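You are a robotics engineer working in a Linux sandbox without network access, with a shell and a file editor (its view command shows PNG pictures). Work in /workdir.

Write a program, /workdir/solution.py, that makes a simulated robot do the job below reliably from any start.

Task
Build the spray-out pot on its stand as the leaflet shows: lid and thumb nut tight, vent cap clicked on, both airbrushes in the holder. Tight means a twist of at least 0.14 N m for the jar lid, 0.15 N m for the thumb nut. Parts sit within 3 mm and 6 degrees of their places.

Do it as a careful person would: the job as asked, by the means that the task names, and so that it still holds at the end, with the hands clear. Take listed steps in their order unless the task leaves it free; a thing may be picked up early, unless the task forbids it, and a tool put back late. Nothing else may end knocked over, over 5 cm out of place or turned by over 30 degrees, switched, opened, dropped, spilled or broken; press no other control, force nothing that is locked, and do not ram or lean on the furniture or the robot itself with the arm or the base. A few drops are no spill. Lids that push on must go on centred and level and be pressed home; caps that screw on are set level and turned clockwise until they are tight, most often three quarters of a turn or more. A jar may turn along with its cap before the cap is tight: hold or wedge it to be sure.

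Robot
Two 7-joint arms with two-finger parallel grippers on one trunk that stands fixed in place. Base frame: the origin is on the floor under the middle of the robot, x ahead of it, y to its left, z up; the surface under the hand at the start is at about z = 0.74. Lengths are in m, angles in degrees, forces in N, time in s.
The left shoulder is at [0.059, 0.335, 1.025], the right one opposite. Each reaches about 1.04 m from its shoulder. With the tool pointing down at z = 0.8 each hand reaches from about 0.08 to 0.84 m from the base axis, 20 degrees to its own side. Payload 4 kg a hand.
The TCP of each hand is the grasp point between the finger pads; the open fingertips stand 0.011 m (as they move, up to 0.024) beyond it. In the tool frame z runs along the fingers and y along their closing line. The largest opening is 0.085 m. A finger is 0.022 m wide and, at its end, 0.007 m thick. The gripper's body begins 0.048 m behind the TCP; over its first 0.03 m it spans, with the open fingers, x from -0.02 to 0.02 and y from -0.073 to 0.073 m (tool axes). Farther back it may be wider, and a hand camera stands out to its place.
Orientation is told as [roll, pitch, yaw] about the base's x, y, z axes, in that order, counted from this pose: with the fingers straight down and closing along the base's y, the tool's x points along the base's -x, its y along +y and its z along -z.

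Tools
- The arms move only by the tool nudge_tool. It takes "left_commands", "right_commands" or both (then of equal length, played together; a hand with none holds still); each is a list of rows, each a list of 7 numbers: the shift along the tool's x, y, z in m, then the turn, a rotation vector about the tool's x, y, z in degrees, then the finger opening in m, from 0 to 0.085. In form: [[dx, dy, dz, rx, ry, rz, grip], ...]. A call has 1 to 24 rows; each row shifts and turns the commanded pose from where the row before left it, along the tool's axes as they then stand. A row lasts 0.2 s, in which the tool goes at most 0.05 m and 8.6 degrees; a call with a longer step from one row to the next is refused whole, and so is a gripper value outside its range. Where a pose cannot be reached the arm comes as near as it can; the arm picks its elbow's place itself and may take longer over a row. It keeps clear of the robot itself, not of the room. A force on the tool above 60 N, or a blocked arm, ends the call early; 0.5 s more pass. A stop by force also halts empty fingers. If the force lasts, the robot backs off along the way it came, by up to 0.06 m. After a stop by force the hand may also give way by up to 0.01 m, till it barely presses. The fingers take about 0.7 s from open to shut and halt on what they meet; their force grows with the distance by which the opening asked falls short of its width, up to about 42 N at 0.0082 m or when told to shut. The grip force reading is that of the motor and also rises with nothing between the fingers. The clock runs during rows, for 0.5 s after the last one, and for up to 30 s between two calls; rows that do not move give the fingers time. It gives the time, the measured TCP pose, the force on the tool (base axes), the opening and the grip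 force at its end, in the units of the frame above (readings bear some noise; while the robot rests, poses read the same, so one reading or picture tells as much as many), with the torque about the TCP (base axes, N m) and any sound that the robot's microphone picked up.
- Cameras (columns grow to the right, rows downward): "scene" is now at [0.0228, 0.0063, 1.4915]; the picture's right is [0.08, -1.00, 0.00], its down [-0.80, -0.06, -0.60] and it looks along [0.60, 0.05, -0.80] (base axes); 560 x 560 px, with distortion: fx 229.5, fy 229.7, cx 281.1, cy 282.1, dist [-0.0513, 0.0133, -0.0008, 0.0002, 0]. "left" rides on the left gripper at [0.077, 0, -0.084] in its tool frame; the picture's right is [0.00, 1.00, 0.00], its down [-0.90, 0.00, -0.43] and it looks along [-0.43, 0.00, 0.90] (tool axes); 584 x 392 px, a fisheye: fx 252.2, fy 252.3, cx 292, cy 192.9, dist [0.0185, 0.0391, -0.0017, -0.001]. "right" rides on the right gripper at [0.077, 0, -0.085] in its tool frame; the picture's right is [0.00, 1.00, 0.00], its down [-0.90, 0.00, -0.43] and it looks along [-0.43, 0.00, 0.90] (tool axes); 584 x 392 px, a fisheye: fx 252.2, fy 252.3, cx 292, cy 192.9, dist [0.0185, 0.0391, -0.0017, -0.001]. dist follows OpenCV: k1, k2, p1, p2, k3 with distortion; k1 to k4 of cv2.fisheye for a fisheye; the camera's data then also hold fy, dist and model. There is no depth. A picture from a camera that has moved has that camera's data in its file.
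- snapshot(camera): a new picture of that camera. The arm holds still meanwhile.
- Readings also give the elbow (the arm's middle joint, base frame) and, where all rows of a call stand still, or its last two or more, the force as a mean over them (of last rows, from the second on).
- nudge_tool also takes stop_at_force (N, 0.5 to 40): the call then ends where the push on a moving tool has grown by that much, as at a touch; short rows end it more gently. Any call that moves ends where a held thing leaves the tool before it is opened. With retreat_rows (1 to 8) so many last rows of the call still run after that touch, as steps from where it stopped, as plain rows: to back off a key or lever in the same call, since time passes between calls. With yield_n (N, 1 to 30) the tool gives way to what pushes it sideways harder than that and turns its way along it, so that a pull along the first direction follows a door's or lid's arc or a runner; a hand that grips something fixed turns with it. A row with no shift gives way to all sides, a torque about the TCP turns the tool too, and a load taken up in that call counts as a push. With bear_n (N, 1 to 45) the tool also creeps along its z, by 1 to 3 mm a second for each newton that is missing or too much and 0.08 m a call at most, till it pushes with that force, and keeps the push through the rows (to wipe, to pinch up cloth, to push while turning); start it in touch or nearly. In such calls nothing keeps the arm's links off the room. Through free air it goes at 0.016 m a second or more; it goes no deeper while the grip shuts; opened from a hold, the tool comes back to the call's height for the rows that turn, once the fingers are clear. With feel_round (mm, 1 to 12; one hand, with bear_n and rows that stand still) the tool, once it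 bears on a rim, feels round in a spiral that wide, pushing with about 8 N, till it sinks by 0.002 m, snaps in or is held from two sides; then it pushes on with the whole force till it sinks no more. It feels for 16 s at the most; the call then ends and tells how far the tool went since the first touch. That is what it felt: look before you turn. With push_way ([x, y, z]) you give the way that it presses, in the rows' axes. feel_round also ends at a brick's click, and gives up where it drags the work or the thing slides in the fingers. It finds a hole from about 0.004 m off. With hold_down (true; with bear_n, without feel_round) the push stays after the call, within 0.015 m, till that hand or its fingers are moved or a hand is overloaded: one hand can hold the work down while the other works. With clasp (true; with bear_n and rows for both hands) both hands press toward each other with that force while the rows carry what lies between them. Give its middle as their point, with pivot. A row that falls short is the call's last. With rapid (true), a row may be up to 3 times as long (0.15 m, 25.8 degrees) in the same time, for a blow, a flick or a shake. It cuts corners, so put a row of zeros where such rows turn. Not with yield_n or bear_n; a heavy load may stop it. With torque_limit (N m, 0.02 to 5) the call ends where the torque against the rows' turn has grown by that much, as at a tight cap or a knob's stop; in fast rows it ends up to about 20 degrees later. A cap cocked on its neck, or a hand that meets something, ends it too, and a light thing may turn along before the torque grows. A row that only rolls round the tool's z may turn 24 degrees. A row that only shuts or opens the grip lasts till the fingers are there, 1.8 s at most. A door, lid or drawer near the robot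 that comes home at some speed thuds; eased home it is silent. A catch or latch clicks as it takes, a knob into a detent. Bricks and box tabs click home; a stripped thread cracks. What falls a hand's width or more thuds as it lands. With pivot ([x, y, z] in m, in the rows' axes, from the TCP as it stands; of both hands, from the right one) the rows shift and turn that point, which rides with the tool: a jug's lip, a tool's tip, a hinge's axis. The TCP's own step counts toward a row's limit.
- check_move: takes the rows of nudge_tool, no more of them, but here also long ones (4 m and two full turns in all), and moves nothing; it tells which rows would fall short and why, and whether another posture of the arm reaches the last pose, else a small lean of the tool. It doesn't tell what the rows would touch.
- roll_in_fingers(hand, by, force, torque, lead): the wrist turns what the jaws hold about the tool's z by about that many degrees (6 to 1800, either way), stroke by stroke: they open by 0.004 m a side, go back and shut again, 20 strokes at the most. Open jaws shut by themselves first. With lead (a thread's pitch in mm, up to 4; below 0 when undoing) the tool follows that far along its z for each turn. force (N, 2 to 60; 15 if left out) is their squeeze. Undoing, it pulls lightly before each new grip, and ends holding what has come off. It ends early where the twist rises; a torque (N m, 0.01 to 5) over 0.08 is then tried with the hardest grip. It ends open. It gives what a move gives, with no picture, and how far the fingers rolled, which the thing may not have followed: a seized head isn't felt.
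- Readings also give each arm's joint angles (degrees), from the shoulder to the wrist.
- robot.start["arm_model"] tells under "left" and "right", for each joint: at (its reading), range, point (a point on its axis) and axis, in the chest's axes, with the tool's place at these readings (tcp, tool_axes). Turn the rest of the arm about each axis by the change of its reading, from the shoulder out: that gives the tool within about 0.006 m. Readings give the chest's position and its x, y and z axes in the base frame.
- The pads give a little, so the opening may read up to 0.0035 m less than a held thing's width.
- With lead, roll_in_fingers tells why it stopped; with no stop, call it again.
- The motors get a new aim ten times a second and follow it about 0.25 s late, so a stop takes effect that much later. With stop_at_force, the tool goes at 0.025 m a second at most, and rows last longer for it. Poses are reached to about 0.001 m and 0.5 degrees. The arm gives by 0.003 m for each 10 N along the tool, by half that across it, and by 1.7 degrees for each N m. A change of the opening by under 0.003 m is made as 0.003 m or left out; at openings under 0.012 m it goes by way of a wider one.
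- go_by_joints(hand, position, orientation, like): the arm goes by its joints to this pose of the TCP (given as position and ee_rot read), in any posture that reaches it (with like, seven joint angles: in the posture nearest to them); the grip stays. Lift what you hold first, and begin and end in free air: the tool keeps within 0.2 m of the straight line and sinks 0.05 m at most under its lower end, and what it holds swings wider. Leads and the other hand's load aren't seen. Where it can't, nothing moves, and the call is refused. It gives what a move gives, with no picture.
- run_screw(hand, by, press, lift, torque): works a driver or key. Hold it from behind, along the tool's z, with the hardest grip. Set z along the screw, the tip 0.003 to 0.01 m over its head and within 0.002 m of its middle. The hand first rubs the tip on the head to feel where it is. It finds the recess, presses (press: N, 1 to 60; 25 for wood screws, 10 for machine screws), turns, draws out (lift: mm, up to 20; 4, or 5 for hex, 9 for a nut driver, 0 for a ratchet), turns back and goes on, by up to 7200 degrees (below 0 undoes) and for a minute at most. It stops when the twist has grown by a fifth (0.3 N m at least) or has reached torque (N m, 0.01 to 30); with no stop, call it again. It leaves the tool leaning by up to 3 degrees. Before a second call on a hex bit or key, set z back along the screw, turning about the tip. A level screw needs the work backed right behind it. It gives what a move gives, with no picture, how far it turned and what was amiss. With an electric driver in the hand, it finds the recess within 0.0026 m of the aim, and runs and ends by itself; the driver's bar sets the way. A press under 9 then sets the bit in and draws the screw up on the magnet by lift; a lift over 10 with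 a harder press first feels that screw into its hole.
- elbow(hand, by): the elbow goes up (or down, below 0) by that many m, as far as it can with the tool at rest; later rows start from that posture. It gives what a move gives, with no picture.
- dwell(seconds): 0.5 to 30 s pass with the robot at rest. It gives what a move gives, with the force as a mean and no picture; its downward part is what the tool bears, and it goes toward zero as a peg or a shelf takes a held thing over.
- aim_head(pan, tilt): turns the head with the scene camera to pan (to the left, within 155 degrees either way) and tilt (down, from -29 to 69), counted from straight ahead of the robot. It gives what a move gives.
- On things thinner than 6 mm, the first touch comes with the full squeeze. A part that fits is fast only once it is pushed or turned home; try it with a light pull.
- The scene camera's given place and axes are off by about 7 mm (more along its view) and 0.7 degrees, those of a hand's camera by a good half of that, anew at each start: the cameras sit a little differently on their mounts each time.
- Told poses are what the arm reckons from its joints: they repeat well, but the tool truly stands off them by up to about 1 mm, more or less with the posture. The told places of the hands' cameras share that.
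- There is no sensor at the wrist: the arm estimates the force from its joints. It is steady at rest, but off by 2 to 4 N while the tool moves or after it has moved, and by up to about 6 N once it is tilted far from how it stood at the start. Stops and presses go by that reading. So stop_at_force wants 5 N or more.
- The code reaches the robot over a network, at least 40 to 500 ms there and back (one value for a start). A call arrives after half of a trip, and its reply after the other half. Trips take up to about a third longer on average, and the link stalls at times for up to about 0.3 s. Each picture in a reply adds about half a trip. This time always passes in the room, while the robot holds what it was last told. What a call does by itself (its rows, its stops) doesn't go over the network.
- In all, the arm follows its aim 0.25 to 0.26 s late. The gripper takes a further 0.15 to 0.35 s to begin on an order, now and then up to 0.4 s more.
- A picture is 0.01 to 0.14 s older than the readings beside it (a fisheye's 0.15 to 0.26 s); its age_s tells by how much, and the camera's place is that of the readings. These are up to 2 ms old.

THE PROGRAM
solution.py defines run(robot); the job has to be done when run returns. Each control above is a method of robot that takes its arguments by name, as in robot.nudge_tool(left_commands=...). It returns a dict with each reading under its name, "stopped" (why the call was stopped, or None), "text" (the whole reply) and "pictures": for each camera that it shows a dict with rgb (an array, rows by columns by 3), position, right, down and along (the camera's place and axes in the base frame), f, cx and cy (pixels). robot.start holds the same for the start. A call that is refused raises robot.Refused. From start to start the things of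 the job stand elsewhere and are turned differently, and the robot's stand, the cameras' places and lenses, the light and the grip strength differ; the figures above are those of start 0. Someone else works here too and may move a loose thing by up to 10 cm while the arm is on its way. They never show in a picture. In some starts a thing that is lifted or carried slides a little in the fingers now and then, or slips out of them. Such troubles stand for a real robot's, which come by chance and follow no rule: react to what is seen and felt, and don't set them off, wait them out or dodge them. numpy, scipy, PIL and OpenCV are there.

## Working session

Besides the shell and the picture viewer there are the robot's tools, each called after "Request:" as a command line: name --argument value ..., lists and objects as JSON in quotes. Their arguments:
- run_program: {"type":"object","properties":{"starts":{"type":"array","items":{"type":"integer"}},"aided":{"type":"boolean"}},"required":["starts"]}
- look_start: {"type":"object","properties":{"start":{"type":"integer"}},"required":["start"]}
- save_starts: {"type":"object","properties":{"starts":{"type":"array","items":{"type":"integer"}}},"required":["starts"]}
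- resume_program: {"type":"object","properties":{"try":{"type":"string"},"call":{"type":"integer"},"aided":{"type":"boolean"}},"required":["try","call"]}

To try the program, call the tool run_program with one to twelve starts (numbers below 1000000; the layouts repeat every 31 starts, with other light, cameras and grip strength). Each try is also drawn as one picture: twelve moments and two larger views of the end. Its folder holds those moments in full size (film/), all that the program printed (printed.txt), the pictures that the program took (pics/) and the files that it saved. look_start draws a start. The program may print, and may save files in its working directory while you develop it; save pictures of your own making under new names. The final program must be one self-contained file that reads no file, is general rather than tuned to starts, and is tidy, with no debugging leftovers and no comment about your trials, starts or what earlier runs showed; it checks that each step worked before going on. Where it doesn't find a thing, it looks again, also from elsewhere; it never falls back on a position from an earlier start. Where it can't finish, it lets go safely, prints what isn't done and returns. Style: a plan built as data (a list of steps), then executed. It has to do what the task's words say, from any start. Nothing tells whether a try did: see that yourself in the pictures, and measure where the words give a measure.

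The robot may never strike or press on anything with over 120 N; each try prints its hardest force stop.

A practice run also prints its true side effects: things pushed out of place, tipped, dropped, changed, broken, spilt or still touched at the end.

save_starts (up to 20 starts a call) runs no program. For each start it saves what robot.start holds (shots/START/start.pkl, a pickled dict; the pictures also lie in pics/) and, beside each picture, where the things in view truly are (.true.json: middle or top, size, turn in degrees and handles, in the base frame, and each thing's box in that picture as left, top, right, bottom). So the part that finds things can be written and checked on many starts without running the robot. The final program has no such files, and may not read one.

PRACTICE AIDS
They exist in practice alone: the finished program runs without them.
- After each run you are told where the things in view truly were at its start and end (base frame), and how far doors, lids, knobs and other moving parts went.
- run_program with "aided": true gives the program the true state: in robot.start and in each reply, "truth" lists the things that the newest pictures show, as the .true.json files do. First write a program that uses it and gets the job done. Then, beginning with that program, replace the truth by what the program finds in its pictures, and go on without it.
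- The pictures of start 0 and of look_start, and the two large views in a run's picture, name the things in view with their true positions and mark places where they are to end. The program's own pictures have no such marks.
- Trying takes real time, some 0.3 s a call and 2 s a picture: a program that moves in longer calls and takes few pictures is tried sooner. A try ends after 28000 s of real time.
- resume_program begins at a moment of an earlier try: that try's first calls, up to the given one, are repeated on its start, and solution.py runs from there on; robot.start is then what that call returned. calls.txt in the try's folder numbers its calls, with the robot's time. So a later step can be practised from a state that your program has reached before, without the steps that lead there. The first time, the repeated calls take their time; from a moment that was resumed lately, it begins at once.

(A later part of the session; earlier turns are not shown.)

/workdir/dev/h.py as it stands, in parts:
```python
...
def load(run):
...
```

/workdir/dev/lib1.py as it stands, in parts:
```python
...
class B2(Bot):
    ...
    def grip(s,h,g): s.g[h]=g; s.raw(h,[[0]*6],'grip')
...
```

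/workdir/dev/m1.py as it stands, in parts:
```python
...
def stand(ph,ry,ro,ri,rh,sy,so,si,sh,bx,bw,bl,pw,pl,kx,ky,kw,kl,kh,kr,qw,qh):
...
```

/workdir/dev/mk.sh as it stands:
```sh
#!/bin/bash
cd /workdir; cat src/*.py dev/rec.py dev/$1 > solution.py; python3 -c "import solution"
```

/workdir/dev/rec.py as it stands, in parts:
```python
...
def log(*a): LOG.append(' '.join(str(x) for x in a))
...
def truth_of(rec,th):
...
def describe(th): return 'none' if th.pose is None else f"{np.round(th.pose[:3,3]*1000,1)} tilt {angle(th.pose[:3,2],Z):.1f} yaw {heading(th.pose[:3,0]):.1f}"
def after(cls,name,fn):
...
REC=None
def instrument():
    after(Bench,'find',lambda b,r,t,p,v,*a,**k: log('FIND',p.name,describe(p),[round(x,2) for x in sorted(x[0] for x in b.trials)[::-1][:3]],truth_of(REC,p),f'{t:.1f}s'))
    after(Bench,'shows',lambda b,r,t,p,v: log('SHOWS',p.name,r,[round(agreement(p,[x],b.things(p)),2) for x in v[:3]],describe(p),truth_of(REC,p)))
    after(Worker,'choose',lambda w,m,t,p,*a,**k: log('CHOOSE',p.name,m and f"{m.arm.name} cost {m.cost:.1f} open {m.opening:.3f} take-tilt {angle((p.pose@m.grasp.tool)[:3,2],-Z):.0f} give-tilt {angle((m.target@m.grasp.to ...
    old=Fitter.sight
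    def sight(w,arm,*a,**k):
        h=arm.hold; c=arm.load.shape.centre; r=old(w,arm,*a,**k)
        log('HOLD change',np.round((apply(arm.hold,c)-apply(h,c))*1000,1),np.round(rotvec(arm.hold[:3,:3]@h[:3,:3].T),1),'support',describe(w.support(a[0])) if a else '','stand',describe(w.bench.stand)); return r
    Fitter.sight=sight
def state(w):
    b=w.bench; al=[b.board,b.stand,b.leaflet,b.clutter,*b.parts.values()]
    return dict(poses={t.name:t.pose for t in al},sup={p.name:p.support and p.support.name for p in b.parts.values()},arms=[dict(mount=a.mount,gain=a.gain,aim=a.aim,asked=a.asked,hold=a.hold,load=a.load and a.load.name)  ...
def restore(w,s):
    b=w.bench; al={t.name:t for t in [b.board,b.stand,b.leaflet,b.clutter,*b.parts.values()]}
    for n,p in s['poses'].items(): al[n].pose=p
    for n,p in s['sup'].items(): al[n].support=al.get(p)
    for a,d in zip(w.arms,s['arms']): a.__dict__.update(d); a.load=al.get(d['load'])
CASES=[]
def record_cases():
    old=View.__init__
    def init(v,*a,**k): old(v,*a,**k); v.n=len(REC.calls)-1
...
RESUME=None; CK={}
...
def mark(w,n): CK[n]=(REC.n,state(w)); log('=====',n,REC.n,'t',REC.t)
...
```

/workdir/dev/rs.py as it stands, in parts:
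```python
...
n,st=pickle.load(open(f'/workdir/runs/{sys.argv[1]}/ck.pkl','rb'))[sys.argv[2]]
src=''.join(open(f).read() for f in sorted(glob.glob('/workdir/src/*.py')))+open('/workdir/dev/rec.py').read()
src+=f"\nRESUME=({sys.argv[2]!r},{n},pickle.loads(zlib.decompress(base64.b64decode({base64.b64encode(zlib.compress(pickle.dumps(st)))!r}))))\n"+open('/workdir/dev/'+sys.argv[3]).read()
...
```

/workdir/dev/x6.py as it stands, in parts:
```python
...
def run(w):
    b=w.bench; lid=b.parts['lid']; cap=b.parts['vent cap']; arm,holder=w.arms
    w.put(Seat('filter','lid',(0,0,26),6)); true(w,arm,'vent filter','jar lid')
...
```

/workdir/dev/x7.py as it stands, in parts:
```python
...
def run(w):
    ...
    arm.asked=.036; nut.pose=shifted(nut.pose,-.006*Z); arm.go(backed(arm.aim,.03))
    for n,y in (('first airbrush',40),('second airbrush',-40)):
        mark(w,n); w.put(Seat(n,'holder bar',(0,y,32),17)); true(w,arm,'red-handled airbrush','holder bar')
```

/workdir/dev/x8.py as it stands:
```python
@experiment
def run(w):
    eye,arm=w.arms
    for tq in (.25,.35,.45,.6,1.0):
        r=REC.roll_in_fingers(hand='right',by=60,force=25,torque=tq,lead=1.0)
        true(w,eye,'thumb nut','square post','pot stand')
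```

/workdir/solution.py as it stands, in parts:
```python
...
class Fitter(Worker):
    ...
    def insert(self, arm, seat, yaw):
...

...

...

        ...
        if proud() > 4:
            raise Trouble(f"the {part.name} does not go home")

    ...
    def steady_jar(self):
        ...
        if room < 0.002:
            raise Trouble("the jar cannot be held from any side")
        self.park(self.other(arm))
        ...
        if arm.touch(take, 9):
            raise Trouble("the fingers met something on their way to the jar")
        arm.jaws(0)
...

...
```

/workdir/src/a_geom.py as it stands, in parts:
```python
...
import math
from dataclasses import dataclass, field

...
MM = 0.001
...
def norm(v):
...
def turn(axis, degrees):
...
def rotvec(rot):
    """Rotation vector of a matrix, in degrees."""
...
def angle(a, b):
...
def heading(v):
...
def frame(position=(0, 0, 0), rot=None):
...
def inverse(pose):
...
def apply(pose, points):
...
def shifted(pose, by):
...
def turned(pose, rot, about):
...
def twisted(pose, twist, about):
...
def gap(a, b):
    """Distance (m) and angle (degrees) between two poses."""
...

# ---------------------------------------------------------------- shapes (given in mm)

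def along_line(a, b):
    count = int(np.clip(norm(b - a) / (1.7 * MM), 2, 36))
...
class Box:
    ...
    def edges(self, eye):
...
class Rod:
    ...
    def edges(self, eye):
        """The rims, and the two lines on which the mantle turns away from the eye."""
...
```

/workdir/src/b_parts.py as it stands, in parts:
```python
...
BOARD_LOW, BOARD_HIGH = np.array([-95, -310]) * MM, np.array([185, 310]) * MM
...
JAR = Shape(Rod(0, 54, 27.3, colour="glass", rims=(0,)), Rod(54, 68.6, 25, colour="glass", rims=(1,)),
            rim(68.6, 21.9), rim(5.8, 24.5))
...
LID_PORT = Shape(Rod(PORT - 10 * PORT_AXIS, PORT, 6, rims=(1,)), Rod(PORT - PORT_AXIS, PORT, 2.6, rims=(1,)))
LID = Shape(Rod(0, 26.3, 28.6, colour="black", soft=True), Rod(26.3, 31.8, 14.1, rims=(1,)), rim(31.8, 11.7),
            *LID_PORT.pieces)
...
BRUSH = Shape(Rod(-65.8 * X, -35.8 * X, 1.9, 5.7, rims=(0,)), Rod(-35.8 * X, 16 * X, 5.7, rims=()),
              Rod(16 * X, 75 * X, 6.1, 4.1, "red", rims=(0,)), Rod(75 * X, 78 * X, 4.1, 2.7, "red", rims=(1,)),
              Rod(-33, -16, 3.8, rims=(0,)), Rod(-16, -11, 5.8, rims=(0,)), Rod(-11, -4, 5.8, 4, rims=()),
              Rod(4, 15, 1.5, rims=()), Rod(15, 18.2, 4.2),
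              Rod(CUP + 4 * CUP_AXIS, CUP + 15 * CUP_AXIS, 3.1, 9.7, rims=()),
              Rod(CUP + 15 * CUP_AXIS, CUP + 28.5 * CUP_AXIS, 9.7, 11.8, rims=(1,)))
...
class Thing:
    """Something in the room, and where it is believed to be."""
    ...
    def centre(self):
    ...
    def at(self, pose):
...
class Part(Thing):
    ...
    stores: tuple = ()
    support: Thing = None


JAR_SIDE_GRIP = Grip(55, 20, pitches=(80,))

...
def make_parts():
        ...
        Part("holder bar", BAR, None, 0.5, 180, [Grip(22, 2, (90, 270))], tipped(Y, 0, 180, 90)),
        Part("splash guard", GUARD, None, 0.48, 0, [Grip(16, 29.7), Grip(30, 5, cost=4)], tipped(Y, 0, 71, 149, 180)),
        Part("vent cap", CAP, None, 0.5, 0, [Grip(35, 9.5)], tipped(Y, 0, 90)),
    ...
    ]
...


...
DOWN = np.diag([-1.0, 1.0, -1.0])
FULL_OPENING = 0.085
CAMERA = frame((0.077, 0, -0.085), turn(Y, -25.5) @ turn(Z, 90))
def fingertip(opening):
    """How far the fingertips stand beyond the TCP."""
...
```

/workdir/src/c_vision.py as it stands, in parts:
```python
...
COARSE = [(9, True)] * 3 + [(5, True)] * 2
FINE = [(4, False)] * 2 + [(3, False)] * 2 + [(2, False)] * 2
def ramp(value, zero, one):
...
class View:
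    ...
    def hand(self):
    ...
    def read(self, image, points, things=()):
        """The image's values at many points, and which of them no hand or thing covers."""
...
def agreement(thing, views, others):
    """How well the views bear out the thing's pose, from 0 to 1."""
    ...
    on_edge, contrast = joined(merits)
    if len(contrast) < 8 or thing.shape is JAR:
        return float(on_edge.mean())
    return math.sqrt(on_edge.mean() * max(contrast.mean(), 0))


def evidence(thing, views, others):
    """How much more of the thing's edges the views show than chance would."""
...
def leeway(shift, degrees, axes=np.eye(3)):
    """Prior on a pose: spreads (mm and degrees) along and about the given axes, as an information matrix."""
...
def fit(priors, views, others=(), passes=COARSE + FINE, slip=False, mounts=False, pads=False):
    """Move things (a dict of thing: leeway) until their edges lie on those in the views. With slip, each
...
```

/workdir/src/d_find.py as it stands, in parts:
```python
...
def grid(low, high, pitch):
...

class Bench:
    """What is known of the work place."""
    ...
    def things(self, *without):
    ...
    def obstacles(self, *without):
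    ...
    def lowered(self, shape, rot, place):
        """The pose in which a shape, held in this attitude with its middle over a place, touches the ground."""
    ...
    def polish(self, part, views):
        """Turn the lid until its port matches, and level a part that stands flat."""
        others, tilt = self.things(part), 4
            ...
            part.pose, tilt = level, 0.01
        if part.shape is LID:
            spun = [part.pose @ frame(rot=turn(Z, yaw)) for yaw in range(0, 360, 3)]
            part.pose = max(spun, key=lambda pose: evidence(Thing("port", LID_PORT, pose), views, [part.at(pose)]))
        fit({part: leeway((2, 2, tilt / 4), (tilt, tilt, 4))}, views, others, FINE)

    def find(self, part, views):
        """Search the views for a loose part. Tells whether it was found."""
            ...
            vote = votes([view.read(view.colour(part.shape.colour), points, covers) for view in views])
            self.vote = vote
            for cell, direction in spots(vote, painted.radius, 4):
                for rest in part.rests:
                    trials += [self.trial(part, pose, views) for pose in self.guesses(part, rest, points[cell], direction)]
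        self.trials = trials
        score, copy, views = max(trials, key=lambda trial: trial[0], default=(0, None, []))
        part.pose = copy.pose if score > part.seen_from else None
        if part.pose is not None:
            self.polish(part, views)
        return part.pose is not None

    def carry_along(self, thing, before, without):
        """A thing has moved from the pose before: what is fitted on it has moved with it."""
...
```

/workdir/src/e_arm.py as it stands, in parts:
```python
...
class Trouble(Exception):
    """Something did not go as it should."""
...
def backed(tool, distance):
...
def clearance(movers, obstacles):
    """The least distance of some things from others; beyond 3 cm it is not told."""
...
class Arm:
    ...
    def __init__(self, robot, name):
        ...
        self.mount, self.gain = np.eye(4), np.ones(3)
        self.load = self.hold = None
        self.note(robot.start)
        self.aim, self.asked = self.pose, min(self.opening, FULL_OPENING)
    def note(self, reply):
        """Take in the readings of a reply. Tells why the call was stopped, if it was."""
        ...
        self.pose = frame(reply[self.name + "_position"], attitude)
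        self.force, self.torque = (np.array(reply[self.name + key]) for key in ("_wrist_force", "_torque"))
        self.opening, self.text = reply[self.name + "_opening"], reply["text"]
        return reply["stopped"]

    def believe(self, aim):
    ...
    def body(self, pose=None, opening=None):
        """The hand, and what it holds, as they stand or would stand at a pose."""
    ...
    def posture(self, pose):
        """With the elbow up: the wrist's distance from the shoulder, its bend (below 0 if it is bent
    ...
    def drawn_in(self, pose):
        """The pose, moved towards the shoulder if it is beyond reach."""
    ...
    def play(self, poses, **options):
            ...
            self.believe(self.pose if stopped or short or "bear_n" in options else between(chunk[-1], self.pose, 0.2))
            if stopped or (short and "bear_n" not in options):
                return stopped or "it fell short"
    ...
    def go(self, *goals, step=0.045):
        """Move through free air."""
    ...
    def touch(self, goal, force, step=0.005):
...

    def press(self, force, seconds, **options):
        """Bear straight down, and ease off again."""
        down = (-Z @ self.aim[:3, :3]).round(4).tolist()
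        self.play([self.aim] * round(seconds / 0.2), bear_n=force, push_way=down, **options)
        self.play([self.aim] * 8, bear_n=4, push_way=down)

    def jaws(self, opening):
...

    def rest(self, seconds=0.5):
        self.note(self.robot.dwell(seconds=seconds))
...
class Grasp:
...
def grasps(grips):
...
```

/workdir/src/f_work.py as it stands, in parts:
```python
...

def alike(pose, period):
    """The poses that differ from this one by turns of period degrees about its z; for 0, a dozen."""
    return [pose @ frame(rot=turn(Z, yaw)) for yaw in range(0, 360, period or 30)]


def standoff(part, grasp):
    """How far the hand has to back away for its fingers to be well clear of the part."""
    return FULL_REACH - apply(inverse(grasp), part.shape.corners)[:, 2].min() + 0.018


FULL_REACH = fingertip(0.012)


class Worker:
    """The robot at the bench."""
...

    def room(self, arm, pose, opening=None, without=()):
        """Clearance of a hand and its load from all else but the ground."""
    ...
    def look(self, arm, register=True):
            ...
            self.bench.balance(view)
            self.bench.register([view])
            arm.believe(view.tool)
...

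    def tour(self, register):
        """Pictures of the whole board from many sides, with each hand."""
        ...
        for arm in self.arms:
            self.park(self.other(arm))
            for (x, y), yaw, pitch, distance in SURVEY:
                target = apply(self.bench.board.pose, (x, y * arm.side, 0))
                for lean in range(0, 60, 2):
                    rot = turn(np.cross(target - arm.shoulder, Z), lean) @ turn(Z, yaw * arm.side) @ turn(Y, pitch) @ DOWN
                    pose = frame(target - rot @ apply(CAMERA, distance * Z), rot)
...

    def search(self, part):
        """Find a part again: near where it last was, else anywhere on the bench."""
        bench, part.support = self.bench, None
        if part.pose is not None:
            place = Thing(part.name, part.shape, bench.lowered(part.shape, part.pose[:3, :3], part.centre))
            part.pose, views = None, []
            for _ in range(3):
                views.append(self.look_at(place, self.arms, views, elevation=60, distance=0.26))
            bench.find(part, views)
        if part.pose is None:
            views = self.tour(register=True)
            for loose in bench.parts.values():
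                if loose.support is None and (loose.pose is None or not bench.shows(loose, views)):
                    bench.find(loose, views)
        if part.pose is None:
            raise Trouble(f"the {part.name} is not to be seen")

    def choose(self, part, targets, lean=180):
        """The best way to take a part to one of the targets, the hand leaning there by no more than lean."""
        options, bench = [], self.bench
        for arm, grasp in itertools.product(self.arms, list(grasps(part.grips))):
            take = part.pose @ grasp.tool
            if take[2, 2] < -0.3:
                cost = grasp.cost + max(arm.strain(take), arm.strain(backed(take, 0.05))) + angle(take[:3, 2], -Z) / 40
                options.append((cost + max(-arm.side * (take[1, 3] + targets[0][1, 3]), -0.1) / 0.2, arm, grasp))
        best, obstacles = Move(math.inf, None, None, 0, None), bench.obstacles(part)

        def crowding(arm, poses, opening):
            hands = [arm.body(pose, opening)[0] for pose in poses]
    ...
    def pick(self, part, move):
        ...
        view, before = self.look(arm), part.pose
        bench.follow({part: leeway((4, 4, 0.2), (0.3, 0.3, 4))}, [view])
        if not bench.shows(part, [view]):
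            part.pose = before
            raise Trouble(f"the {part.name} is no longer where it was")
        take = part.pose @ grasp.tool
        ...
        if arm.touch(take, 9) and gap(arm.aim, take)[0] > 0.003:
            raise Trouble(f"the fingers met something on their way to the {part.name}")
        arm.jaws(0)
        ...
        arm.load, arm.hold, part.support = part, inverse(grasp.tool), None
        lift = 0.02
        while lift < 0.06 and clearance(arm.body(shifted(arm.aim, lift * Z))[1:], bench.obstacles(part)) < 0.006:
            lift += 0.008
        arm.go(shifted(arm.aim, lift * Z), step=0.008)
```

```bash
cd /workdir && cat > src/g_job.py <<'EOF'


# ---------------------------------------------------------------- fitting the parts

SNUG_TORQUE = 0.42


@dataclass
class Thread:
    pitch: float
    turns: float
    torque: float


@dataclass
class Seat:
    """Where a part is set down: at a place (mm) in the frame of its support, entered from depth mm above.
    A threaded part goes on from there as it is turned."""
    part: str
    support: str
    place: tuple
    depth: float
    thread: Thread = None


class Fitter(Worker):
    """The skills that the leaflet calls for."""

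    def support(self, seat):
        return self.bench.parts.get(seat.support, self.bench.stand)

    def target(self, seat):
        support = self.support(seat).pose
        return frame(apply(support, np.array(seat.place) * MM), turn(Z, heading((support + self.bench.stand.pose)[:3, 0])))

    def proud(self, seat):
        """How many mm a part stands above its seat."""
        return (self.bench.parts[seat.part].pose - self.target(seat))[2, 3] / MM

    def measure(self, arm, seat, near, far):
        """Look with both hands at a part that is at its seat or just over it."""
        bench, part, support = self.bench, self.bench.parts[seat.part], self.support(seat)
        views = self.both_views(arm, part)
        if support is not bench.stand:
            bench.follow(support, views, leeway((0.7, 0.7, 0.1), (0.3, 0.3, 2)), FINE)
        if not bench.track(part, views, near, far):
            part.doubtful = True
            raise Trouble(f"the {part.name} is not seen where it should be")

    def insert(self, arm, seat, yaw):
        """Bring the held part over its seat, see how it sits in the fingers, and feel it home."""
        part, hold = arm.load, arm.hold

        def tool(height):
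            return self.target(seat) @ frame(height * MM * Z, turn(Z, yaw)) @ inverse(arm.hold)

        self.travel(arm, tool(seat.depth + 22))
        arm.go(tool(seat.depth + 12))
        axes = arm.aim[:3, :3]
        self.measure(arm, seat, leeway((1, 0.3, 1), (0.3, 0.7, 0.3), axes), leeway((4, 0.5, 4), (1, 12, 1), axes))
        arm.hold = inverse(arm.aim) @ part.pose
        if np.any(np.greater(gap(hold, arm.hold), (0.004, 8))):
            raise Trouble(f"the {part.name} has slid in the fingers")
        arm.go(tool(seat.depth + 3))
        arm.touch(tool(-5), 6, 0.002)
        if self.proud(seat) > 2.2:
            arm.press(10, feel_round=3)
        if self.proud(seat) > 3.5:
            raise Trouble(f"the {part.name} does not go home")

    def check(self, arm, seat):
        """See whether a part sits in its place, and note it if so."""
        part = self.bench.parts[seat.part]
        part.support = None
        self.measure(arm, seat, leeway((1.5, 1.5, 1), (1, 1, 4)), leeway(6, 15))
        target = self.target(seat)
        pose = squared(part.pose, target, 0 if seat.thread else part.period)
        if np.all(np.less(gap(pose, target), (0.003, 5))):
            part.support = self.support(seat)
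            part.pose = squared(part.pose, target, part.period)

    def put(self, seat):
        """Set a part into its seat, in stages where one grasp will not do."""
        part = self.bench.parts[seat.part]
        for _ in range(5):
            if part.support:
                return
            if part.doubtful and self.carrier(part):
                self.set_aside(part)
            if part.doubtful:
                self.search(part)
            target = self.target(seat)
            move = self.choose(part, alike(target, 0 if seat.thread else part.period), 15 if seat.thread else 100)
            if part.shape is BRUSH and part.pose[2, 2] < 0.8:
                staged = self.choose(part, alike(target, 0))
                move = staged if move is None or move.cost > staged.cost + 2.5 else move
            if move is None:
                self.set_aside(part)
                continue
            self.pick(part, move)
            self.insert(move.arm, seat, heading((inverse(target) @ move.target)[:3, 0]))
            self.release(move.arm)
            self.check(move.arm, seat)
        if not part.support:
            raise Trouble(f"the {part.name} does not sit in its place")

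    def review(self, seat):
        """Look once more at a fitted part, and set it right if it has been disturbed."""
        part = self.bench.parts[seat.part]
        if part.support:
            self.check(self.look_at(part, self.arms, elevation=65).arm, seat)
        self.put(seat)

    def overhead(self, arm, part):
        """How awkward it is for an arm to work on a part from straight above."""
        pose = frame(part.centre + 0.055 * Z, turn(Z, 180) @ DOWN)
        return arm.strain(pose) + arm.posture(pose)[0]

    def station(self, arm, part, by=0):
        """Where to grasp an upright part from above so that the wrist has room to turn by some degrees."""
        upright = frame(part.pose[:3, 3], turn(Z, heading(part.pose[:3, 0])))

        def cost(pose):
            roll = arm.posture(pose)[2]
            ends = np.array([roll, roll - np.clip(by, -170, 170)])
            return abs(roll - arm.posture(arm.aim)[2]) + 1000 * np.any(np.abs(ends - 192) > 150)

        return min((upright @ grasp.tool for grasp in grasps([replace(part.grips[0], pitches=(0,))])), key=cost)

    def straddle(self, arm, seat):
        """Bring the open fingers down on both sides of a fitted part."""
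        part = self.bench.parts[seat.part]
        arm.jaws((part.grips[0].width + 17) * MM)
        self.travel(arm, backed(self.station(arm, part, 170), 0.035))
        self.measure(arm, seat, leeway((1, 1, 0.5), (0.5, 0.5, 4)), leeway(3, 4))
        if arm.touch(self.station(arm, part, 170), 9):
            raise Trouble(f"the fingers met something on their way to the {part.name}")

    def twist(self, arm, seat, by, torque, pitch=0.0):
        """Turn a straddled part clockwise. Tells whether the twist rose to the torque."""
        part, thread = self.bench.parts[seat.part], seat.thread
        arm.jaws((part.grips[0].width + 17) * MM)
        arm.go(self.station(arm, part, by))
        rolled, tight = arm.roll(by, torque, pitch)
        height = np.clip(self.proud(seat) - abs(pitch) * rolled / 360, -thread.pitch * thread.turns, 0)
        part.pose = shifted(part.pose, (height - self.proud(seat)) * MM * Z) @ frame(rot=turn(Z, -rolled))
        self.measure(arm, seat, leeway((1, 1, 0.5), (0.5, 0.5, 8)), leeway(3, 4))
        return tight

    def screw_down(self, arm, seat):
        """Run a part down its thread, snug it, and try that it withstands the twist that is asked."""
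        part, thread = self.bench.parts[seat.part], seat.thread
        stroke, proof = 170 if part.period else 900, thread.torque + 0.04
        self.straddle(arm, seat)
        for _ in range(math.ceil(360 * (thread.turns + 0.5) / stroke)):
            if self.twist(arm, seat, stroke, proof, thread.pitch):
                break
        if self.proud(seat) > 2.4 - thread.pitch * thread.turns:
            self.twist(arm, seat, -150, SNUG_TORQUE)
            raise Trouble(f"the {part.name} does not run down its thread")
        self.twist(arm, seat, 30, SNUG_TORQUE)
        if not any(self.twist(arm, seat, 20, proof) for _ in range(3)):
            raise Trouble(f"the {part.name} does not come tight")
        arm.go(backed(arm.aim, 0.035), step=0.012)

    def steady_jar(self):
        """Take hold of the jar from the side, under its lid, with the arm that is less fit to turn the lid."""
        jar, lid, options = self.bench.parts["jar"], self.bench.parts["lid"], []
        for arm, grasp in itertools.product(self.arms, list(grasps([JAR_SIDE_GRIP]))):
            poses = [backed(shifted(grasp.tool, jar.pose[:3, 3]), back) for back in (0, 0.025, 0.05)]
            cost = max(map(arm.strain, poses)) + 2 * self.overhead(self.other(arm), lid)
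            if cost < math.inf:
                room = clearance([arm.body(pose, FULL_OPENING)[0] for pose in poses], self.bench.obstacles(jar))
                cost += angle(grasp.tool[:3, 2], -arm.side * Y) / 60 + 10 * float(ramp(room, 0.008, 0))
                options.append((cost, room, arm, grasp))
        _, room, arm, grasp = min(options, key=lambda option: option[0], default=(0, 0, None, None))
        if room < 0.002:
            raise Trouble("the jar cannot be held from any side")
        self.park(self.other(arm))
        arm.jaws(0.08)
        self.travel(arm, backed(shifted(grasp.tool, jar.pose[:3, 3]), 0.05))
        self.look(arm)
        if arm.touch(shifted(grasp.tool, jar.pose[:3, 3]), 9):
            raise Trouble("the fingers met something on their way to the jar")
        arm.grip(jar, grasp.width)
        return arm

    def tighten_lid(self, seat):
        holder = self.steady_jar()
        self.screw_down(self.other(holder), seat)
        self.release(holder)

    def handier(self, part):
        """The arm that is better placed to work on a part from above; the other makes room."""
        arm = min(self.arms, key=lambda a: self.overhead(a, part) + 2 * norm(a.aim[:2, 3] - part.centre[:2]))
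        if norm(arm.aim[:2, 3] - part.centre[:2]) > 0.03:
            self.park(self.other(arm))
        return arm

    def tighten_nut(self, seat):
        self.screw_down(self.handier(self.bench.parts[seat.part]), seat)

    def face_port(self, seat):
        """Turn the shut jar in its ring, clockwise only, until the lid's port looks to the front."""
        lid = self.bench.parts[seat.part]
        arm = self.handier(lid)
        self.straddle(arm, seat)
        for _ in range(6):
            off = heading((inverse(self.bench.stand.pose) @ lid.pose)[:3, 0])
            if abs(off) < 4.5:
                arm.go(backed(arm.aim, 0.035), step=0.012)
                return
            self.twist(arm, seat, float(np.clip(off % 360, 6, 170)), SNUG_TORQUE)
        raise Trouble("the jar does not turn in its ring")

    def click_on(self, seat):
        """Press on the cap with the fingertips, harder each time, until it snaps."""
        cap = self.bench.parts[seat.part]
        self.put(seat)
        arm = self.handier(cap)
        arm.jaws(0.012)
        top = apply(cap.pose, 2 * cap.shape.centre)
        pose = frame(top + fingertip(0.012) * Z, self.station(arm, cap)[:3, :3])
        self.travel(arm, backed(pose, 0.012))
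        arm.touch(backed(pose, -0.004), 6, 0.002)
        for force in (15, 25, 35, 45):
            arm.press(force)
            if cap.clicked or "snap" in arm.heard:
                cap.clicked = True
                break
        arm.go(backed(pose, 0.02), step=0.008)
        self.check(arm, seat)
        if not (cap.clicked and cap.support):
            raise Trouble(f"the {cap.name} does not click on")

    def withdraw(self):
        """Put down what is still held and take both hands away."""
        for arm in self.arms:
            if arm.load:
                self.set_aside(arm.load)
        for arm in sorted(self.arms, key=lambda a: -a.aim[2, 3]):
            self.park(arm)

    def carry_out(self, step):
        """Do a step, starting it afresh after any trouble. Tells whether it got done."""
        for attempt in range(ATTEMPTS):
            try:
                if attempt:
                    self.recover()
                step.skill(self, *step.arguments)
                return True
            except (Trouble, self.robot.Refused) as trouble:
                print(f"{step.words}: {trouble}")
        return False


# ---------------------------------------------------------------- the plan

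ATTEMPTS = 8


@dataclass
class Step:
    words: str
    skill: object
    arguments: tuple = ()


JAR_SEAT = Seat("jar", "stand", (0, 62, 12), 15)
GUARD_SEAT = Seat("splash guard", "jar", (0, 0, 42), 27)
LID_SEAT = Seat("lid", "jar", (0, 0, 62.5), 18, Thread(pitch=3, turns=1.5, torque=0.14))
FILTER_SEAT = Seat("filter", "lid", (0, 0, 27.3), 5)
CAP_SEAT = Seat("vent cap", "lid", (0, 0, 28), 15)
POST_SEAT = Seat("post", "stand", (0, -58, 12), 26)
BAR_SEAT = Seat("holder bar", "post", (0, 0, 85), 23)
NUT_SEAT = Seat("thumb nut", "post", (0, 0, 103), 5, Thread(pitch=1, turns=6, torque=0.15))
INNER_SEAT = Seat("first airbrush", "holder bar", (0, 40, 32), 17)
OUTER_SEAT = Seat("second airbrush", "holder bar", (0, -40, 32), 17)

PLAN = [
    Step("find the stand and the parts", Fitter.survey),
    Step("set the jar into the stand's ring", Fitter.put, (JAR_SEAT,)),
    Step("hang the splash guard into the jar", Fitter.put, (GUARD_SEAT,)),
    Step("set the lid on the jar", Fitter.put, (LID_SEAT,)),
    Step("screw the lid tight", Fitter.tighten_lid, (LID_SEAT,)),
    Step("turn the lid's port to the front", Fitter.face_port, (LID_SEAT,)),
    Step("set the filter into the lid", Fitter.put, (FILTER_SEAT,)),
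    Step("click the vent cap on", Fitter.click_on, (CAP_SEAT,)),
    Step("set the post into its socket", Fitter.put, (POST_SEAT,)),
    Step("set the holder bar on the post", Fitter.put, (BAR_SEAT,)),
    Step("set the thumb nut on the stud", Fitter.put, (NUT_SEAT,)),
    Step("screw the thumb nut tight", Fitter.tighten_nut, (NUT_SEAT,)),
    Step("set the first airbrush into the holder", Fitter.put, (INNER_SEAT,)),
    Step("set the second airbrush into the holder", Fitter.put, (OUTER_SEAT,)),
    Step("see that the first airbrush still sits right", Fitter.review, (INNER_SEAT,)),
]
LET_GO = [Step("free the hands", Fitter.recover), Step("take the hands away", Fitter.withdraw)]


def run(robot):
    fitter = Fitter(robot)
    left_over = list(itertools.dropwhile(fitter.carry_out, PLAN))
    left_over += [step for step in LET_GO if not fitter.carry_out(step)]
    print("Not done: " + "; ".join(step.words for step in left_over) if left_over else "The pot is built.")
EOF
python3 - <<'EOF'
import re
def sub(f,*pairs):
    s=open('/workdir/src/'+f).read()
    for a,b in zip(pairs[::2],pairs[1::2]):
        assert s.count(a)==1,(f,a,s.count(a)); s=s.replace(a,b)
    open('/workdir/src/'+f,'w').write(s)
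open('/workdir/dev/ed.py','w').write('''def sub(f,*pairs):
    import glob
    f=glob.glob('/workdir/src/'+f+'*')[0]; s=open(f).read()
    for a,b in zip(pairs[::2],pairs[1::2]):
        if isinstance(a,tuple):
            assert s.count(a[0])==1,(f,a[0],s.count(a[0])); i=s.index(a[0]); j=s.index(a[1],i+1) if a[1] else len(s); s=s[:i]+b+s[j:]
        else:
            assert s.count(a)==1,(f,a,s.count(a)); s=s.replace(a,b)
    open(f,'w').write(s)
''')
exec(open('/workdir/dev/ed.py').read())
sub('a','import dataclass, field','import dataclass, field, replace',
'''

# ---------------------------------------------------------------- shapes''','''

def alike(pose, period):
    """The poses that differ from this one by turns of period degrees about its z; for 0, a dozen."""
    return [pose @ frame(rot=turn(Z, yaw)) for yaw in range(0, 360, period or 30)]


def squared(pose, target, period):
    """The pose, turned about its z by whole periods (for 0, freely) to be most like the target."""
    yaw = heading((inverse(pose) @ target)[:3, 0])
    return pose @ frame(rot=turn(Z, period * round(yaw / period) if period else yaw))


# ---------------------------------------------------------------- shapes''')
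sub('b','''    support: Thing = None
''','''    support: Thing = None
    doubtful: bool = True
    clicked: bool = False
''')
sub('c','''    if len(contrast) < 8 or thing.shape is JAR:
        return float(on_edge.mean())
    return math.sqrt(on_edge.mean() * max(contrast.mean(), 0))''','''    edges = float(on_edge.sum()) / (len(on_edge) + 6)
    return edges if len(contrast) < 8 or thing.shape is JAR else math.sqrt(edges * max(contrast.mean(), 0))''')
sub('d','''        if part.shape is LID:
            spun = [part.pose @ frame(rot=turn(Z, yaw)) for yaw in range(0, 360, 3)]
            part.pose = max(spun, key=lambda pose: evidence(Thing("port", LID_PORT, pose), views, [part.at(pose)]))
''','''        if part.shape is LID:
            part.pose = spun(part, views)
''','''class Bench:''','''def spun(lid, views):
    """The lid's pose, turned until its port matches."""
    return max(alike(lid.pose, 4), key=lambda pose: evidence(Thing("port", LID_PORT, pose), views, [lid.at(pose)]))


class Bench:''','"""Turn the lid until its port matches, and level a part that stands flat."""','"""Level a part that stands flat, and fit it finely."""',
'            self.vote = vote\n','','        self.trials = trials\n','',
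'''        part.pose = copy.pose if score > part.seen_from else None
        if part.pose is not None:
            self.polish(part, views)
        return part.pose is not None
''','''        part.doubtful = score < part.seen_from
        if not part.doubtful:
            part.pose = copy.pose
            self.polish(part, views)
        return not part.doubtful
''',
('    def carry_along(',None),'''    def carry_along(self, thing, before):
        """A thing has moved from the pose before: what is fitted on it has moved with it."""
        for part in self.parts.values():
            if part.support is thing:
                earlier, part.pose = part.pose, thing.pose @ inverse(before) @ part.pose
                self.carry_along(part, earlier)

    def register(self, view):
        """Correct the pose of a new view, and that of the stand, by the board's and the stand's edges."""
        fixed = {self.board: leeway(0.05, 0.01), self.stand: leeway((0.5, 0.5, 0.05), (0.01, 0.01, 0.3))}
        before = self.stand.pose
        fit(fixed, [view], self.things(*fixed), [(6, False)] + FINE, slip=True)
        self.carry_along(self.stand, before)

    def follow(self, thing, views, prior, passes):
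        """Correct the pose of a thing that is about where it is believed to be."""
        before = thing.pose
        fit({thing: prior}, views, self.things(thing), passes)
        self.carry_along(thing, before)

    def shows(self, part, views):
        return agreement(part, views, self.things(part)) > min(0.8 * part.seen_from, 0.27)

    def track(self, part, views, near, far):
        """Fit a part that is most likely within the near leeway of its believed pose, but may be
        anywhere within the far one. Tells whether the views show it."""
        others, believed = self.things(part), part.at(part.pose)
        fit({part: near}, views, others, FINE)
        best = max(1.1 * agreement(part, views, others) + 0.04, 0.8 * part.seen_from)
        twists = np.random.default_rng(0).multivariate_normal(np.zeros(6), np.linalg.inv(far), 40)
        for count, twist in enumerate([np.zeros(6), *twists]):
            if count > 5 and best > part.seen_from + 0.15:
                break
            copy = part.at(twisted(believed.pose, twist, believed.centre))
            fit({copy: far}, views, others)
            score = agreement(copy, views, others)
            if score > best:
                best, part.pose = score, copy.pose
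        if part.shape is LID:
            copy = part.at(spun(part, views))
            fit({copy: near}, views, others, FINE)
            part.pose = copy.pose if agreement(copy, views, others) > agreement(part, views, others) + 0.015 else part.pose
        return self.shows(part, views)
''')
sub('e','''        self.load = self.hold = None
''','''        self.load, self.hold, self.width, self.heard = None, None, 0.0, ""
''','''        self.force, self.torque = (np.array(reply[self.name + key]) for key in ("_wrist_force", "_torque"))
        self.opening, self.text = reply[self.name + "_opening"], reply["text"]
''','''        self.opening, self.text = reply[self.name + "_opening"], reply["text"]
        self.heard += str(reply.get("heard", ""))
''','''            if stopped or (short and''','''            if self.load and (self.opening < 0.5 * self.width or "left the tool" in (stopped or "")):
                part, self.load, self.load.doubtful = self.load, None, True
                raise Trouble(f"the {part.name} has slipped out of the fingers")
            if stopped or (short and'''.replace("part, self.load, self.load.doubtful = self.load, None, True","part, self.load = self.load, None\n                part.doubtful = True"),
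'def press(self, force, seconds, **options):','def press(self, force, **options):','[self.aim] * round(seconds / 0.2)','[self.aim] * 8',
'''    def rest(self''','''    def grip(self, part, width):
        self.jaws(0)
        if abs(self.opening - width) > 0.004:
            part.doubtful = part.support is None
            raise Trouble(f"the fingers did not close on the {part.name}")
        self.load, self.hold, self.width, self.heard = part, inverse(self.aim) @ part.pose, width, ""

    def roll(self, by, torque, pitch):
        """Turn what is between the fingers. Tells how far they rolled, and whether the twist rose to the torque."""
        lead = {"lead": pitch} if pitch else {}
        reply = self.robot.roll_in_fingers(hand=self.name, by=by, force=40, torque=round(torque, 3), **lead)
        stopped = self.note(reply) or ""
        self.believe(self.pose)
        self.asked = min(self.opening, FULL_OPENING)
        return math.copysign(reply.get("fingers rolled", 0), by), "torque asked" in stopped

    def rest(self''')
sub('f',('def alike(','def standoff'),'','FULL_REACH - apply','fingertip(0.012) - apply','''FULL_REACH = fingertip(0.012)


''','',
'''    def room(self''','''    def carrier(self, part):
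        return next((arm for arm in self.arms if arm.load is part), None)

    def room(self''','self.bench.register([view])','self.bench.register(view)',
'''    def tour(self''','''    def both_views(self, arm, part):
        """A picture from a hand that is over a part, and one from the side with the other hand."""
        views, other = [self.look(arm)], self.other(arm)
        ahead = apply(inverse(other.aim @ CAMERA), part.centre)
        if other.load or (norm(ahead) < 0.23 and angle(ahead, Z) < 32):
            return views + [self.look(other)]
        return views + [self.look_at(part, [other], views, elevation=30)]

    def tour(self''',
('    def search(self','    def choose('),'''    def search(self, part):
        """Find a part again: on what is under its last place, or near there, or anywhere on the bench."""
        bench, part.support = self.bench, None
        if part.pose is not None:
            while min(clearance([part], bench.obstacles(part)), bench.height([part])) > 2 * MM:
                part.pose = shifted(part.pose, -2 * MM * Z)
            views = []
            for elevation, distance in ((70, 0.26), (50, 0.21), (50, 0.21), (40, 0.21)):
                views.append(self.look_at(part, self.arms, views, elevation, distance))
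            if bench.find(part, views):
                return
            bench.track(part, views, leeway(3, 4), leeway(10, 30))
            if agreement(part, views, bench.things(part)) > part.seen_from:
                part.doubtful = False
                return
        part.pose = None
        views = self.tour(register=True)
        for loose in bench.parts.values():
            if loose.support is None and (loose.doubtful or not bench.shows(loose, views)):
                bench.find(loose, views)
        if part.doubtful:
            raise Trouble(f"the {part.name} is not to be seen")

''',
'''        options, bench = [], self.bench
        for arm, grasp in itertools.product(self.arms, list(grasps(part.grips))):
''','''        bench, carrier = self.bench, self.carrier(part)
        options = [(0, carrier, Grasp(inverse(carrier.hold), carrier.width, 0))] if carrier else []
        for arm, grasp in itertools.product(self.arms * (not carrier), list(grasps(part.grips))):
''',
'''            take = part.pose @ grasp.tool
            if clearance(arm.body(take, grasp.width + 0.003)[:1], [part]) < -0.3 * MM:
                continue
            approach = [backed(take, back) for back in (0, 0.025, 0.05)]
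            extra, opening = min((crowding(arm, approach, grasp.width + spare) + (0.022 - spare) / 0.012,
                                  grasp.width + spare) for spare in (0.022, 0.012))
''','''            take, extra, opening = part.pose @ grasp.tool, 0, 0
            if not carrier:
                if clearance(arm.body(take, grasp.width + 0.003)[:1], [part]) < -0.3 * MM:
                    continue
                approach = [backed(take, back) for back in (0, 0.025, 0.05)]
                extra, opening = min((crowding(arm, approach, grasp.width + spare) + (0.022 - spare) / 0.012,
                                      grasp.width + spare) for spare in (0.022, 0.012))
''',
'''        self.park(self.other(arm))
        arm.jaws(move.opening)
''','''        self.park(self.other(arm))
        if arm.load is part:
            return
        arm.jaws(move.opening)
''',
'''        bench.follow({part: leeway((4, 4, 0.2), (0.3, 0.3, 4))}, [view])
        if not bench.shows(part, [view]):
            part.pose = before
''','''        bench.follow(part, [view], leeway((4, 4, 0.2), (0.3, 0.3, 4)), COARSE + FINE)
        if not bench.shows(part, [view]) or gap(before, part.pose)[0] > 0.005:
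            part.pose, part.doubtful = before, True
''',
('''            raise Trouble(f"the fingers met something on their way to the {part.name}")''','        lift = 0.02'),
'''            part.doubtful = True
            raise Trouble(f"the fingers met something on their way to the {part.name}")
        arm.grip(part, grasp.width)
        arm.hold = inverse(grasp.tool)
''',
'''        arm.go(shifted(arm.aim, lift * Z), step=0.008)
''','''        arm.go(shifted(arm.aim, lift * Z), step=0.008)

    def release(self, arm):
        part, arm.load = arm.load, None
        arm.jaws(arm.opening + 0.012)
        arm.go(arm.drawn_in(backed(arm.aim, standoff(part, inverse(arm.hold)))), step=0.012)

    def free_places(self, part):
        """Roomy places on the board that are handy and not far from a part."""
        bench = self.bench
        places = apply(bench.board.pose, grid(BOARD_LOW + 0.035, BOARD_HIGH - 0.035, 0.02).reshape(-1, 3))
        skin = np.vstack([thing.skin for thing in bench.obstacles(part)])
        room = np.linalg.norm((places[:, None] - skin)[..., :2], axis=2).min(1) - part.shape.radius
        room[bench.stand.distance(places + 0.005 * Z) < 0] = 0
        strain = [min(arm.strain(frame(p + 0.08 * Z, turn(Z, 180) @ DOWN)) for arm in self.arms) for p in places]
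        cost = 6 * ramp(room, 0.06, 0) + strain + np.linalg.norm(places - part.centre, axis=1) / 0.2
        for _ in range(3):
            place = places[cost.argmin()]
            cost += 3 * (np.linalg.norm(places - place, axis=1) < 0.1)
            yield place

    def set_aside(self, part):
        """Put a part on a free place of the board, upright if that can be done, to take it anew from there."""
        bench, places = self.bench, list(self.free_places(part))
        choices = [[bench.board.pose @ store for store in part.stores]]
        choices += [[bench.lowered(part.shape, turn(Z, yaw) @ rest @ turn(Z, spin), place) for yaw in range(0, 360, 45)
                     for spin in range(0, 360, part.period or 90 if abs(rest[2, 2]) < 0.99 else 360)]
                    for rest in part.rests for place in places]
        for targets in choices:
            targets = [t for t in targets if clearance([part.at(t)], bench.things(part, bench.board)) > 0.005]
            move = self.choose(part, targets) if targets else None
            if move:
                break
        else:
            raise Trouble(f"the {part.name} cannot be taken to a better place")
        self.pick(part, move)
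        arm, give = move.arm, move.target @ move.grasp.tool
        self.travel(arm, shifted(give, 0.035 * Z))
        arm.touch(shifted(give, -0.006 * Z), 6, 0.003)
        part.doubtful = True
        self.release(arm)

    def recover(self):
        """Bring both hands into the clear. They keep hold of loose parts only."""
        for arm in sorted(self.arms, key=lambda a: -a.aim[2, 3]):
            arm.rest()
            arm.believe(arm.pose)
            if self.bench.board.pose is None:
                continue
            if arm.load and arm.load.support:
                self.release(arm)
            goal, way = arm.aim, Z if arm.load else -arm.aim[:3, 2]
            while min(self.room(arm, goal), self.bench.height(arm.body(goal))) < 0.012 and gap(goal, arm.aim)[0] < 0.055:
                goal = shifted(goal, 0.01 * way)
            if goal is not arm.aim:
                if not arm.load:
                    arm.jaws(arm.opening + 0.012 * (arm.asked < 0.001))
                arm.go(goal, step=0.01)
''')
sub('g','''        for force in (15, 25, 35, 45):
            arm.press(force)
            if cap.clicked or "snap" in arm.heard:
                cap.clicked = True
                break
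''','''        for force in (15, 25, 35, 45):
            arm.press(force)
            clicked = any("snap" in listener.heard for listener in self.arms)
            if clicked:
                break
''','cap.clicked and','clicked and')
sub('b','    clicked: bool = False\n','')
EOF
cat src/*.py > /tmp/s.py; python3 -m pyflakes /tmp/s.py 2>&1 | head; python3 /tmp/s.py; wc -l /tmp/s.py
```

```text
python3.13: No module named pyflakes
1677 /tmp/s.py
```

```bash
cd /workdir && python3 - <<'EOF'
s=open('dev/rec.py').read()
a=s.index("def instrument():"); b=s.index("def state(w):")
s=s[:a]+'''def instrument():
    old=Bench.trial
    def trial(b,*a): r=old(b,*a); TR.append(r[0]); return r
    Bench.trial=trial; TR=[]
    def fnd(b,r,t,p,v,*a,**k): log('FIND',p.name,r,describe(p),[round(x,2) for x in sorted(TR)[::-1][:3]],truth_of(REC,p),f'{t:.1f}s'); TR.clear()
    after(Bench,'find',fnd)
    after(Bench,'shows',lambda b,r,t,p,v: log('SHOWS',[f.name for f in traceback.extract_stack() if f.name in('pick','insert','check','straddle','twist','search')][-1:],p.name,r,[round(agreement(p,[x],b.things(p)),2) for x in v[:3]],describe(p),truth_of(REC,p)))
    after(Worker,'choose',lambda w,m,t,p,*a,**k: log('CHOOSE',p.name,m and f"{m.arm.name} cost {m.cost:.1f} open {m.opening:.3f} take-tilt {angle((p.pose@m.grasp.tool)[:3,2],-Z):.0f} give-tilt {angle((m.target@m.grasp.tool)[:3,2],-Z):.0f} tool {np.round(m.grasp.tool[:3,3]*1000,1)} postures {np.round(m.arm.posture(p.pose@m.grasp.tool),3)} {np.round(m.arm.posture(m.target@m.grasp.tool),3)}",f'{t:.1f}s'))
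    oldt=Bench.track
    def track(b,p,*a):
        q=p.at(p.pose); t=_time.process_time(); r=oldt(b,p,*a); d=(p.centre-q.centre)*1000; e=rotvec(p.pose[:3,:3]@q.pose[:3,:3].T)
        CASES[-1].update(believed=q.pose,priors=a[1:])
        log('   JUMP' if norm(d)>2 or norm(e)>3 else '   moved',p.name,np.round(d,1),np.round(e,1),f'{_time.process_time()-t:.1f}s'); return r
    Bench.track=track
    after(Fitter,'check',lambda w,r,t,arm,seat: log('CHECK',seat.part,w.bench.parts[seat.part].support is not None,np.round((w.bench.parts[seat.part].pose-w.target(seat))[:3,3]*1000,1)))
    after(Fitter,'twist',lambda w,r,t,arm,seat,*a: log('TWIST',seat.part,r,'proud',round(w.proud(seat),1)))
    after(Fitter,'insert',lambda w,r,t,arm,seat,*a: log('INSERTED',seat.part,'proud',round(w.proud(seat),1)))
_print=print
def print(*a): log('PRINT',*a); _print(*a)
'''+s[b:]
s=s.replace("sup={p.name:","doubt={p.name:p.doubtful for p in b.parts.values()},sup={p.name:").replace("hold=a.hold,","hold=a.hold,width=a.width,")
s=s.replace("    for a,d in zip(w.arms,s['arms'])","    for n in s['sup']: al[n].doubtful=s.get('doubt',{}).get(n,False)\n    for a,d in zip(w.arms,s['arms'])")
s+='''def whole(w,stop=None):
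    k0=int(RESUME[0]) if RESUME else 0; ok=True
    for k,step in enumerate(PLAN[:stop]):
        if k<k0: continue
        mark(w,str(k)); log('STEP',step.words)
        if not w.carry_out(step): print('FAILED',step.words); ok=False; break
    mark(w,'99')
    for step in LET_GO:
        if not w.carry_out(step): print('FAILED',step.words)
    T=REC.snapshot(camera='scene').get('truth',[])
    for t in T: log('END',t['name'],t['centre'],t['yaw'],t['tilt'])
    print('done' if ok else 'NOT DONE')
'''
open('dev/rec.py','w').write(s)
open('dev/x1.py','w').write("@experiment\ndef run(w): whole(w)\n")
EOF
cat > dev/lg.sh <<'EOF'
#!/bin/bash
# lg.sh RUN [from-step] [to-step]: compact log
awk -v a="${2:-0}" -v b="${3:-999}" '/^=====/{k=$2+0} k>=a&&k<=b' /workdir/runs/$1/log.txt | grep -v -e ' snap ' -e 'nudge . n[0-9]*  .*op [0-9.]* [0-9.]* $' -e '^   moved' -e "'stop_at_force': 9} .*op [0-9.]* [0-9.]* $" -e ^END -e ^STEP | sed -e 's/ T \[[^]]*\]//' -e 's/ postures.*//' | cut -c1-${W:-210}
EOF
chmod +x dev/lg.sh; bash dev/mk.sh x1.py
```

```text
(no output)
```

Request:
run_program --starts '[14]' --aided true

```text
start 14: the program ran to its end; ended at 202 s after 100 calls; force stops 0; side effects: none; picture: runs/021_start14/film.png
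truly, at the start (base frame, m): jar middle [0.706, 0.242, 0.78], turned 112.0 degrees; splash guard middle [0.429, 0.155, 0.759], turned -95.0 degrees; vent filter middle [0.681, 0.181, 0.754], turned 16.0 degrees; square post middle [0.708, -0.3, 0.8], turned -90.0 degrees; holder bar middle [0.665, -0.007, 0.754], turned -67.0 degrees; red-handled airbrush middle [0.566, -0.225, 0.78], turned -90.0 degrees; red-handled airbrush middle [0.566, -0.295, 0.78], turned -90.0 degrees; jar lid middle [0.569, 0.122, 0.763], turned -101.0 degrees; vent cap middle [0.692, 0.124, 0.756], turned 170.0 degrees; thumb nut middle [0.726, -0.262, 0.753], turned 171.0 degrees; pad box middle [0.523, 0.455, 0.754], turned -2.0 degrees; pot stand middle [0.563, -0.05, 0.765], turned -90.0 degrees; polish tin middle [0.513, 0.535, 0.753], turned -90.0 degrees; pot board middle [0.608, -0.05, 0.751], turned -90.0 degrees; lacquer bottle middle [0.548, 0.615, 0.777], turned -90.0 degrees
truly, at the end (base frame, m): jar middle [0.564, 0.012, 0.792], turned 81.0 degrees; splash guard middle [0.429, 0.155, 0.759], turned -95.0 degrees; vent filter middle [0.681, 0.181, 0.754], turned 16.0 degrees; square post middle [0.708, -0.3, 0.8], turned -90.0 degrees; holder bar middle [0.665, -0.007, 0.754], turned -67.0 degrees; red-handled airbrush middle [0.566, -0.224, 0.78], turned -90.0 degrees; red-handled airbrush middle [0.566, -0.295, 0.78], turned -90.0 degrees; jar lid middle [0.569, 0.122, 0.763], turned -101.0 degrees; vent cap middle [0.692, 0.124, 0.756], turned 170.0 degrees; thumb nut middle [0.726, -0.262, 0.753], turned 171.0 degrees; ink middle [0.488, -0.545, 0.777], turned -90.0 degrees; pad box middle [0.523, 0.455, 0.754], turned -2.0 degrees; polish tin middle [0.513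, 0.535, 0.753], turned -90.0 degrees; thinner middle [0.493, -0.615, 0.777], turned -90.0 degrees; fixative middle [0.558, -0.58, 0.777], turned -90.0 degrees; lacquer bottle middle [0.548, 0.615, 0.777], turned -90.0 degrees
truly, parts that move: brown carton right wall turns from 90 (shut) to 0 (open) degrees: 2 at the start, 2 to 2 on the way, 2 at the end; brown carton right bottom flap turns from 90 (shut) to 0 (open) degrees: -0 at the start, -0 to -0 on the way, -0 at the end; brown carton right top flap turns from 90 (shut) to 0 (open) degrees: -0 at the start, -0 to -0 on the way, -0 at the end
hang the splash guard into the jar: the right arm was stopped: it fell short
hang the splash guard into the jar: the right arm was stopped: it fell short
hang the splash guard into the jar: the right arm was stopped: it fell short
hang the splash guard into the jar: the right arm was stopped: it fell short
hang the splash guard into the jar: the right arm was stopped: it fell short
hang the splash guard into the jar: the right arm was stopped: it fell short
hang the splash guard into the jar: the right arm was stopped: it fell short
hang the splash guard into the jar: the right arm was stopped: it fell short
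FAILED hang the splash guard into the jar
NOT DONE
```

```bash
cd /workdir && W=520 dev/lg.sh 021_start14 1 | head -20; ls runs/021_start14
```

```text
===== 1 40 t 65.1
CHOOSE jar left cost -0.4 open 0.077 take-tilt 0 give-tilt 0 tool [ 0.  0. 53.]
SHOWS ['pick'] jar True [0.62] [706.2 242.3 745.6] tilt 0.2 yaw -0.3 err [ 0.2  0.4 -0.1] true tilt 0 yaw 112.0
SHOWS ['insert'] jar True [0.61, 0.34] [562.9  13.1 785.5] tilt 0.1 yaw -30.2 err [-0.   1.1 -0.2] true tilt 0 yaw 81.0
  #58 t131.4 nudge l n12 {'stop_at_force': 6} [0.5635, 0.0121, 0.8102] [-0.1, 0.0, 29.9] F [-0.7, -0.2, 1.6] op 0.0544 30.9 stopped in row 12 (left hand): TOUCH
INSERTED jar proud -0.4
SHOWS ['check'] jar True [0.69, 0.41] [563.8  12.3 757.7] tilt 0.1 yaw -30.0 err [-0.1  0.3 -0. ] true tilt 0 yaw 81.0
CHECK jar True [-0.1 -0.1 -0.4]
===== 2 65 t 140.9
CHOOSE splash guard right cost 4.2 open 0.038 take-tilt 71 give-tilt 0 tool [ 0.   0.  53.8]
  #68 t156.5 nudge r n21  [0.3727, 0.1681, 0.9644] [47.9, 61.2, -141.0] F [2.2, 0.9, -1.6] op 0.0376 0.0 right hand out of reach, approached as far as the arm can: row 17 (row 17: the arm would meet the other arm; short by 0.036 m and 0.0 degrees)
PRINT hang the splash guard into the jar: the right arm was stopped: it fell short
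CHOOSE splash guard right cost 3.8 open 0.038 take-tilt 71 give-tilt 0 tool [ 0.   0.  53.8]
  #72 t161.8 nudge r n4  [0.3726, 0.1681, 0.9645] [47.9, 61.2, -141.0] F [2.1, 1.0, -1.5] op 0.0376 0.1 right hand out of reach, approached as far as the arm can: row 1 (row 1: the arm would meet the other arm; short by 0.046 m and 0.0 degrees)
PRINT hang the splash guard into the jar: the right arm was stopped: it fell short
CHOOSE splash guard right cost 3.8 open 0.038 take-tilt 71 give-tilt 0 tool [ 0.   0.  53.8]
  #76 t167.0 nudge r n4  [0.3726, 0.1681, 0.9645] [47.9, 61.2, -141.0] F [2.0, 0.8, -1.5] op 0.0376 0.0 right hand out of reach, approached as far as the arm can: row 1 (row 1: the arm would meet the other arm; short by 0.046 m and 0.0 degrees)
PRINT hang the splash guard into the jar: the right arm was stopped: it fell short
CHOOSE splash guard right cost 3.8 open 0.038 take-tilt 71 give-tilt 0 tool [ 0.   0.  53.8]
  #80 t172.4 nudge r n4  [0.3726, 0.1681, 0.9645] [47.9, 61.2, -141.0] F [2.0, 0.9, -1.5] op 0.0376 0.1 right hand out of reach, approached as far as the arm can: row 1 (row 1: the arm would meet the other arm; short by 0.046 m and 0.0 degrees)
calls.pkl
calls.txt
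cases.pkl
ck.pkl
film
film.png
log.txt
pics
printed.txt
solution.py
```

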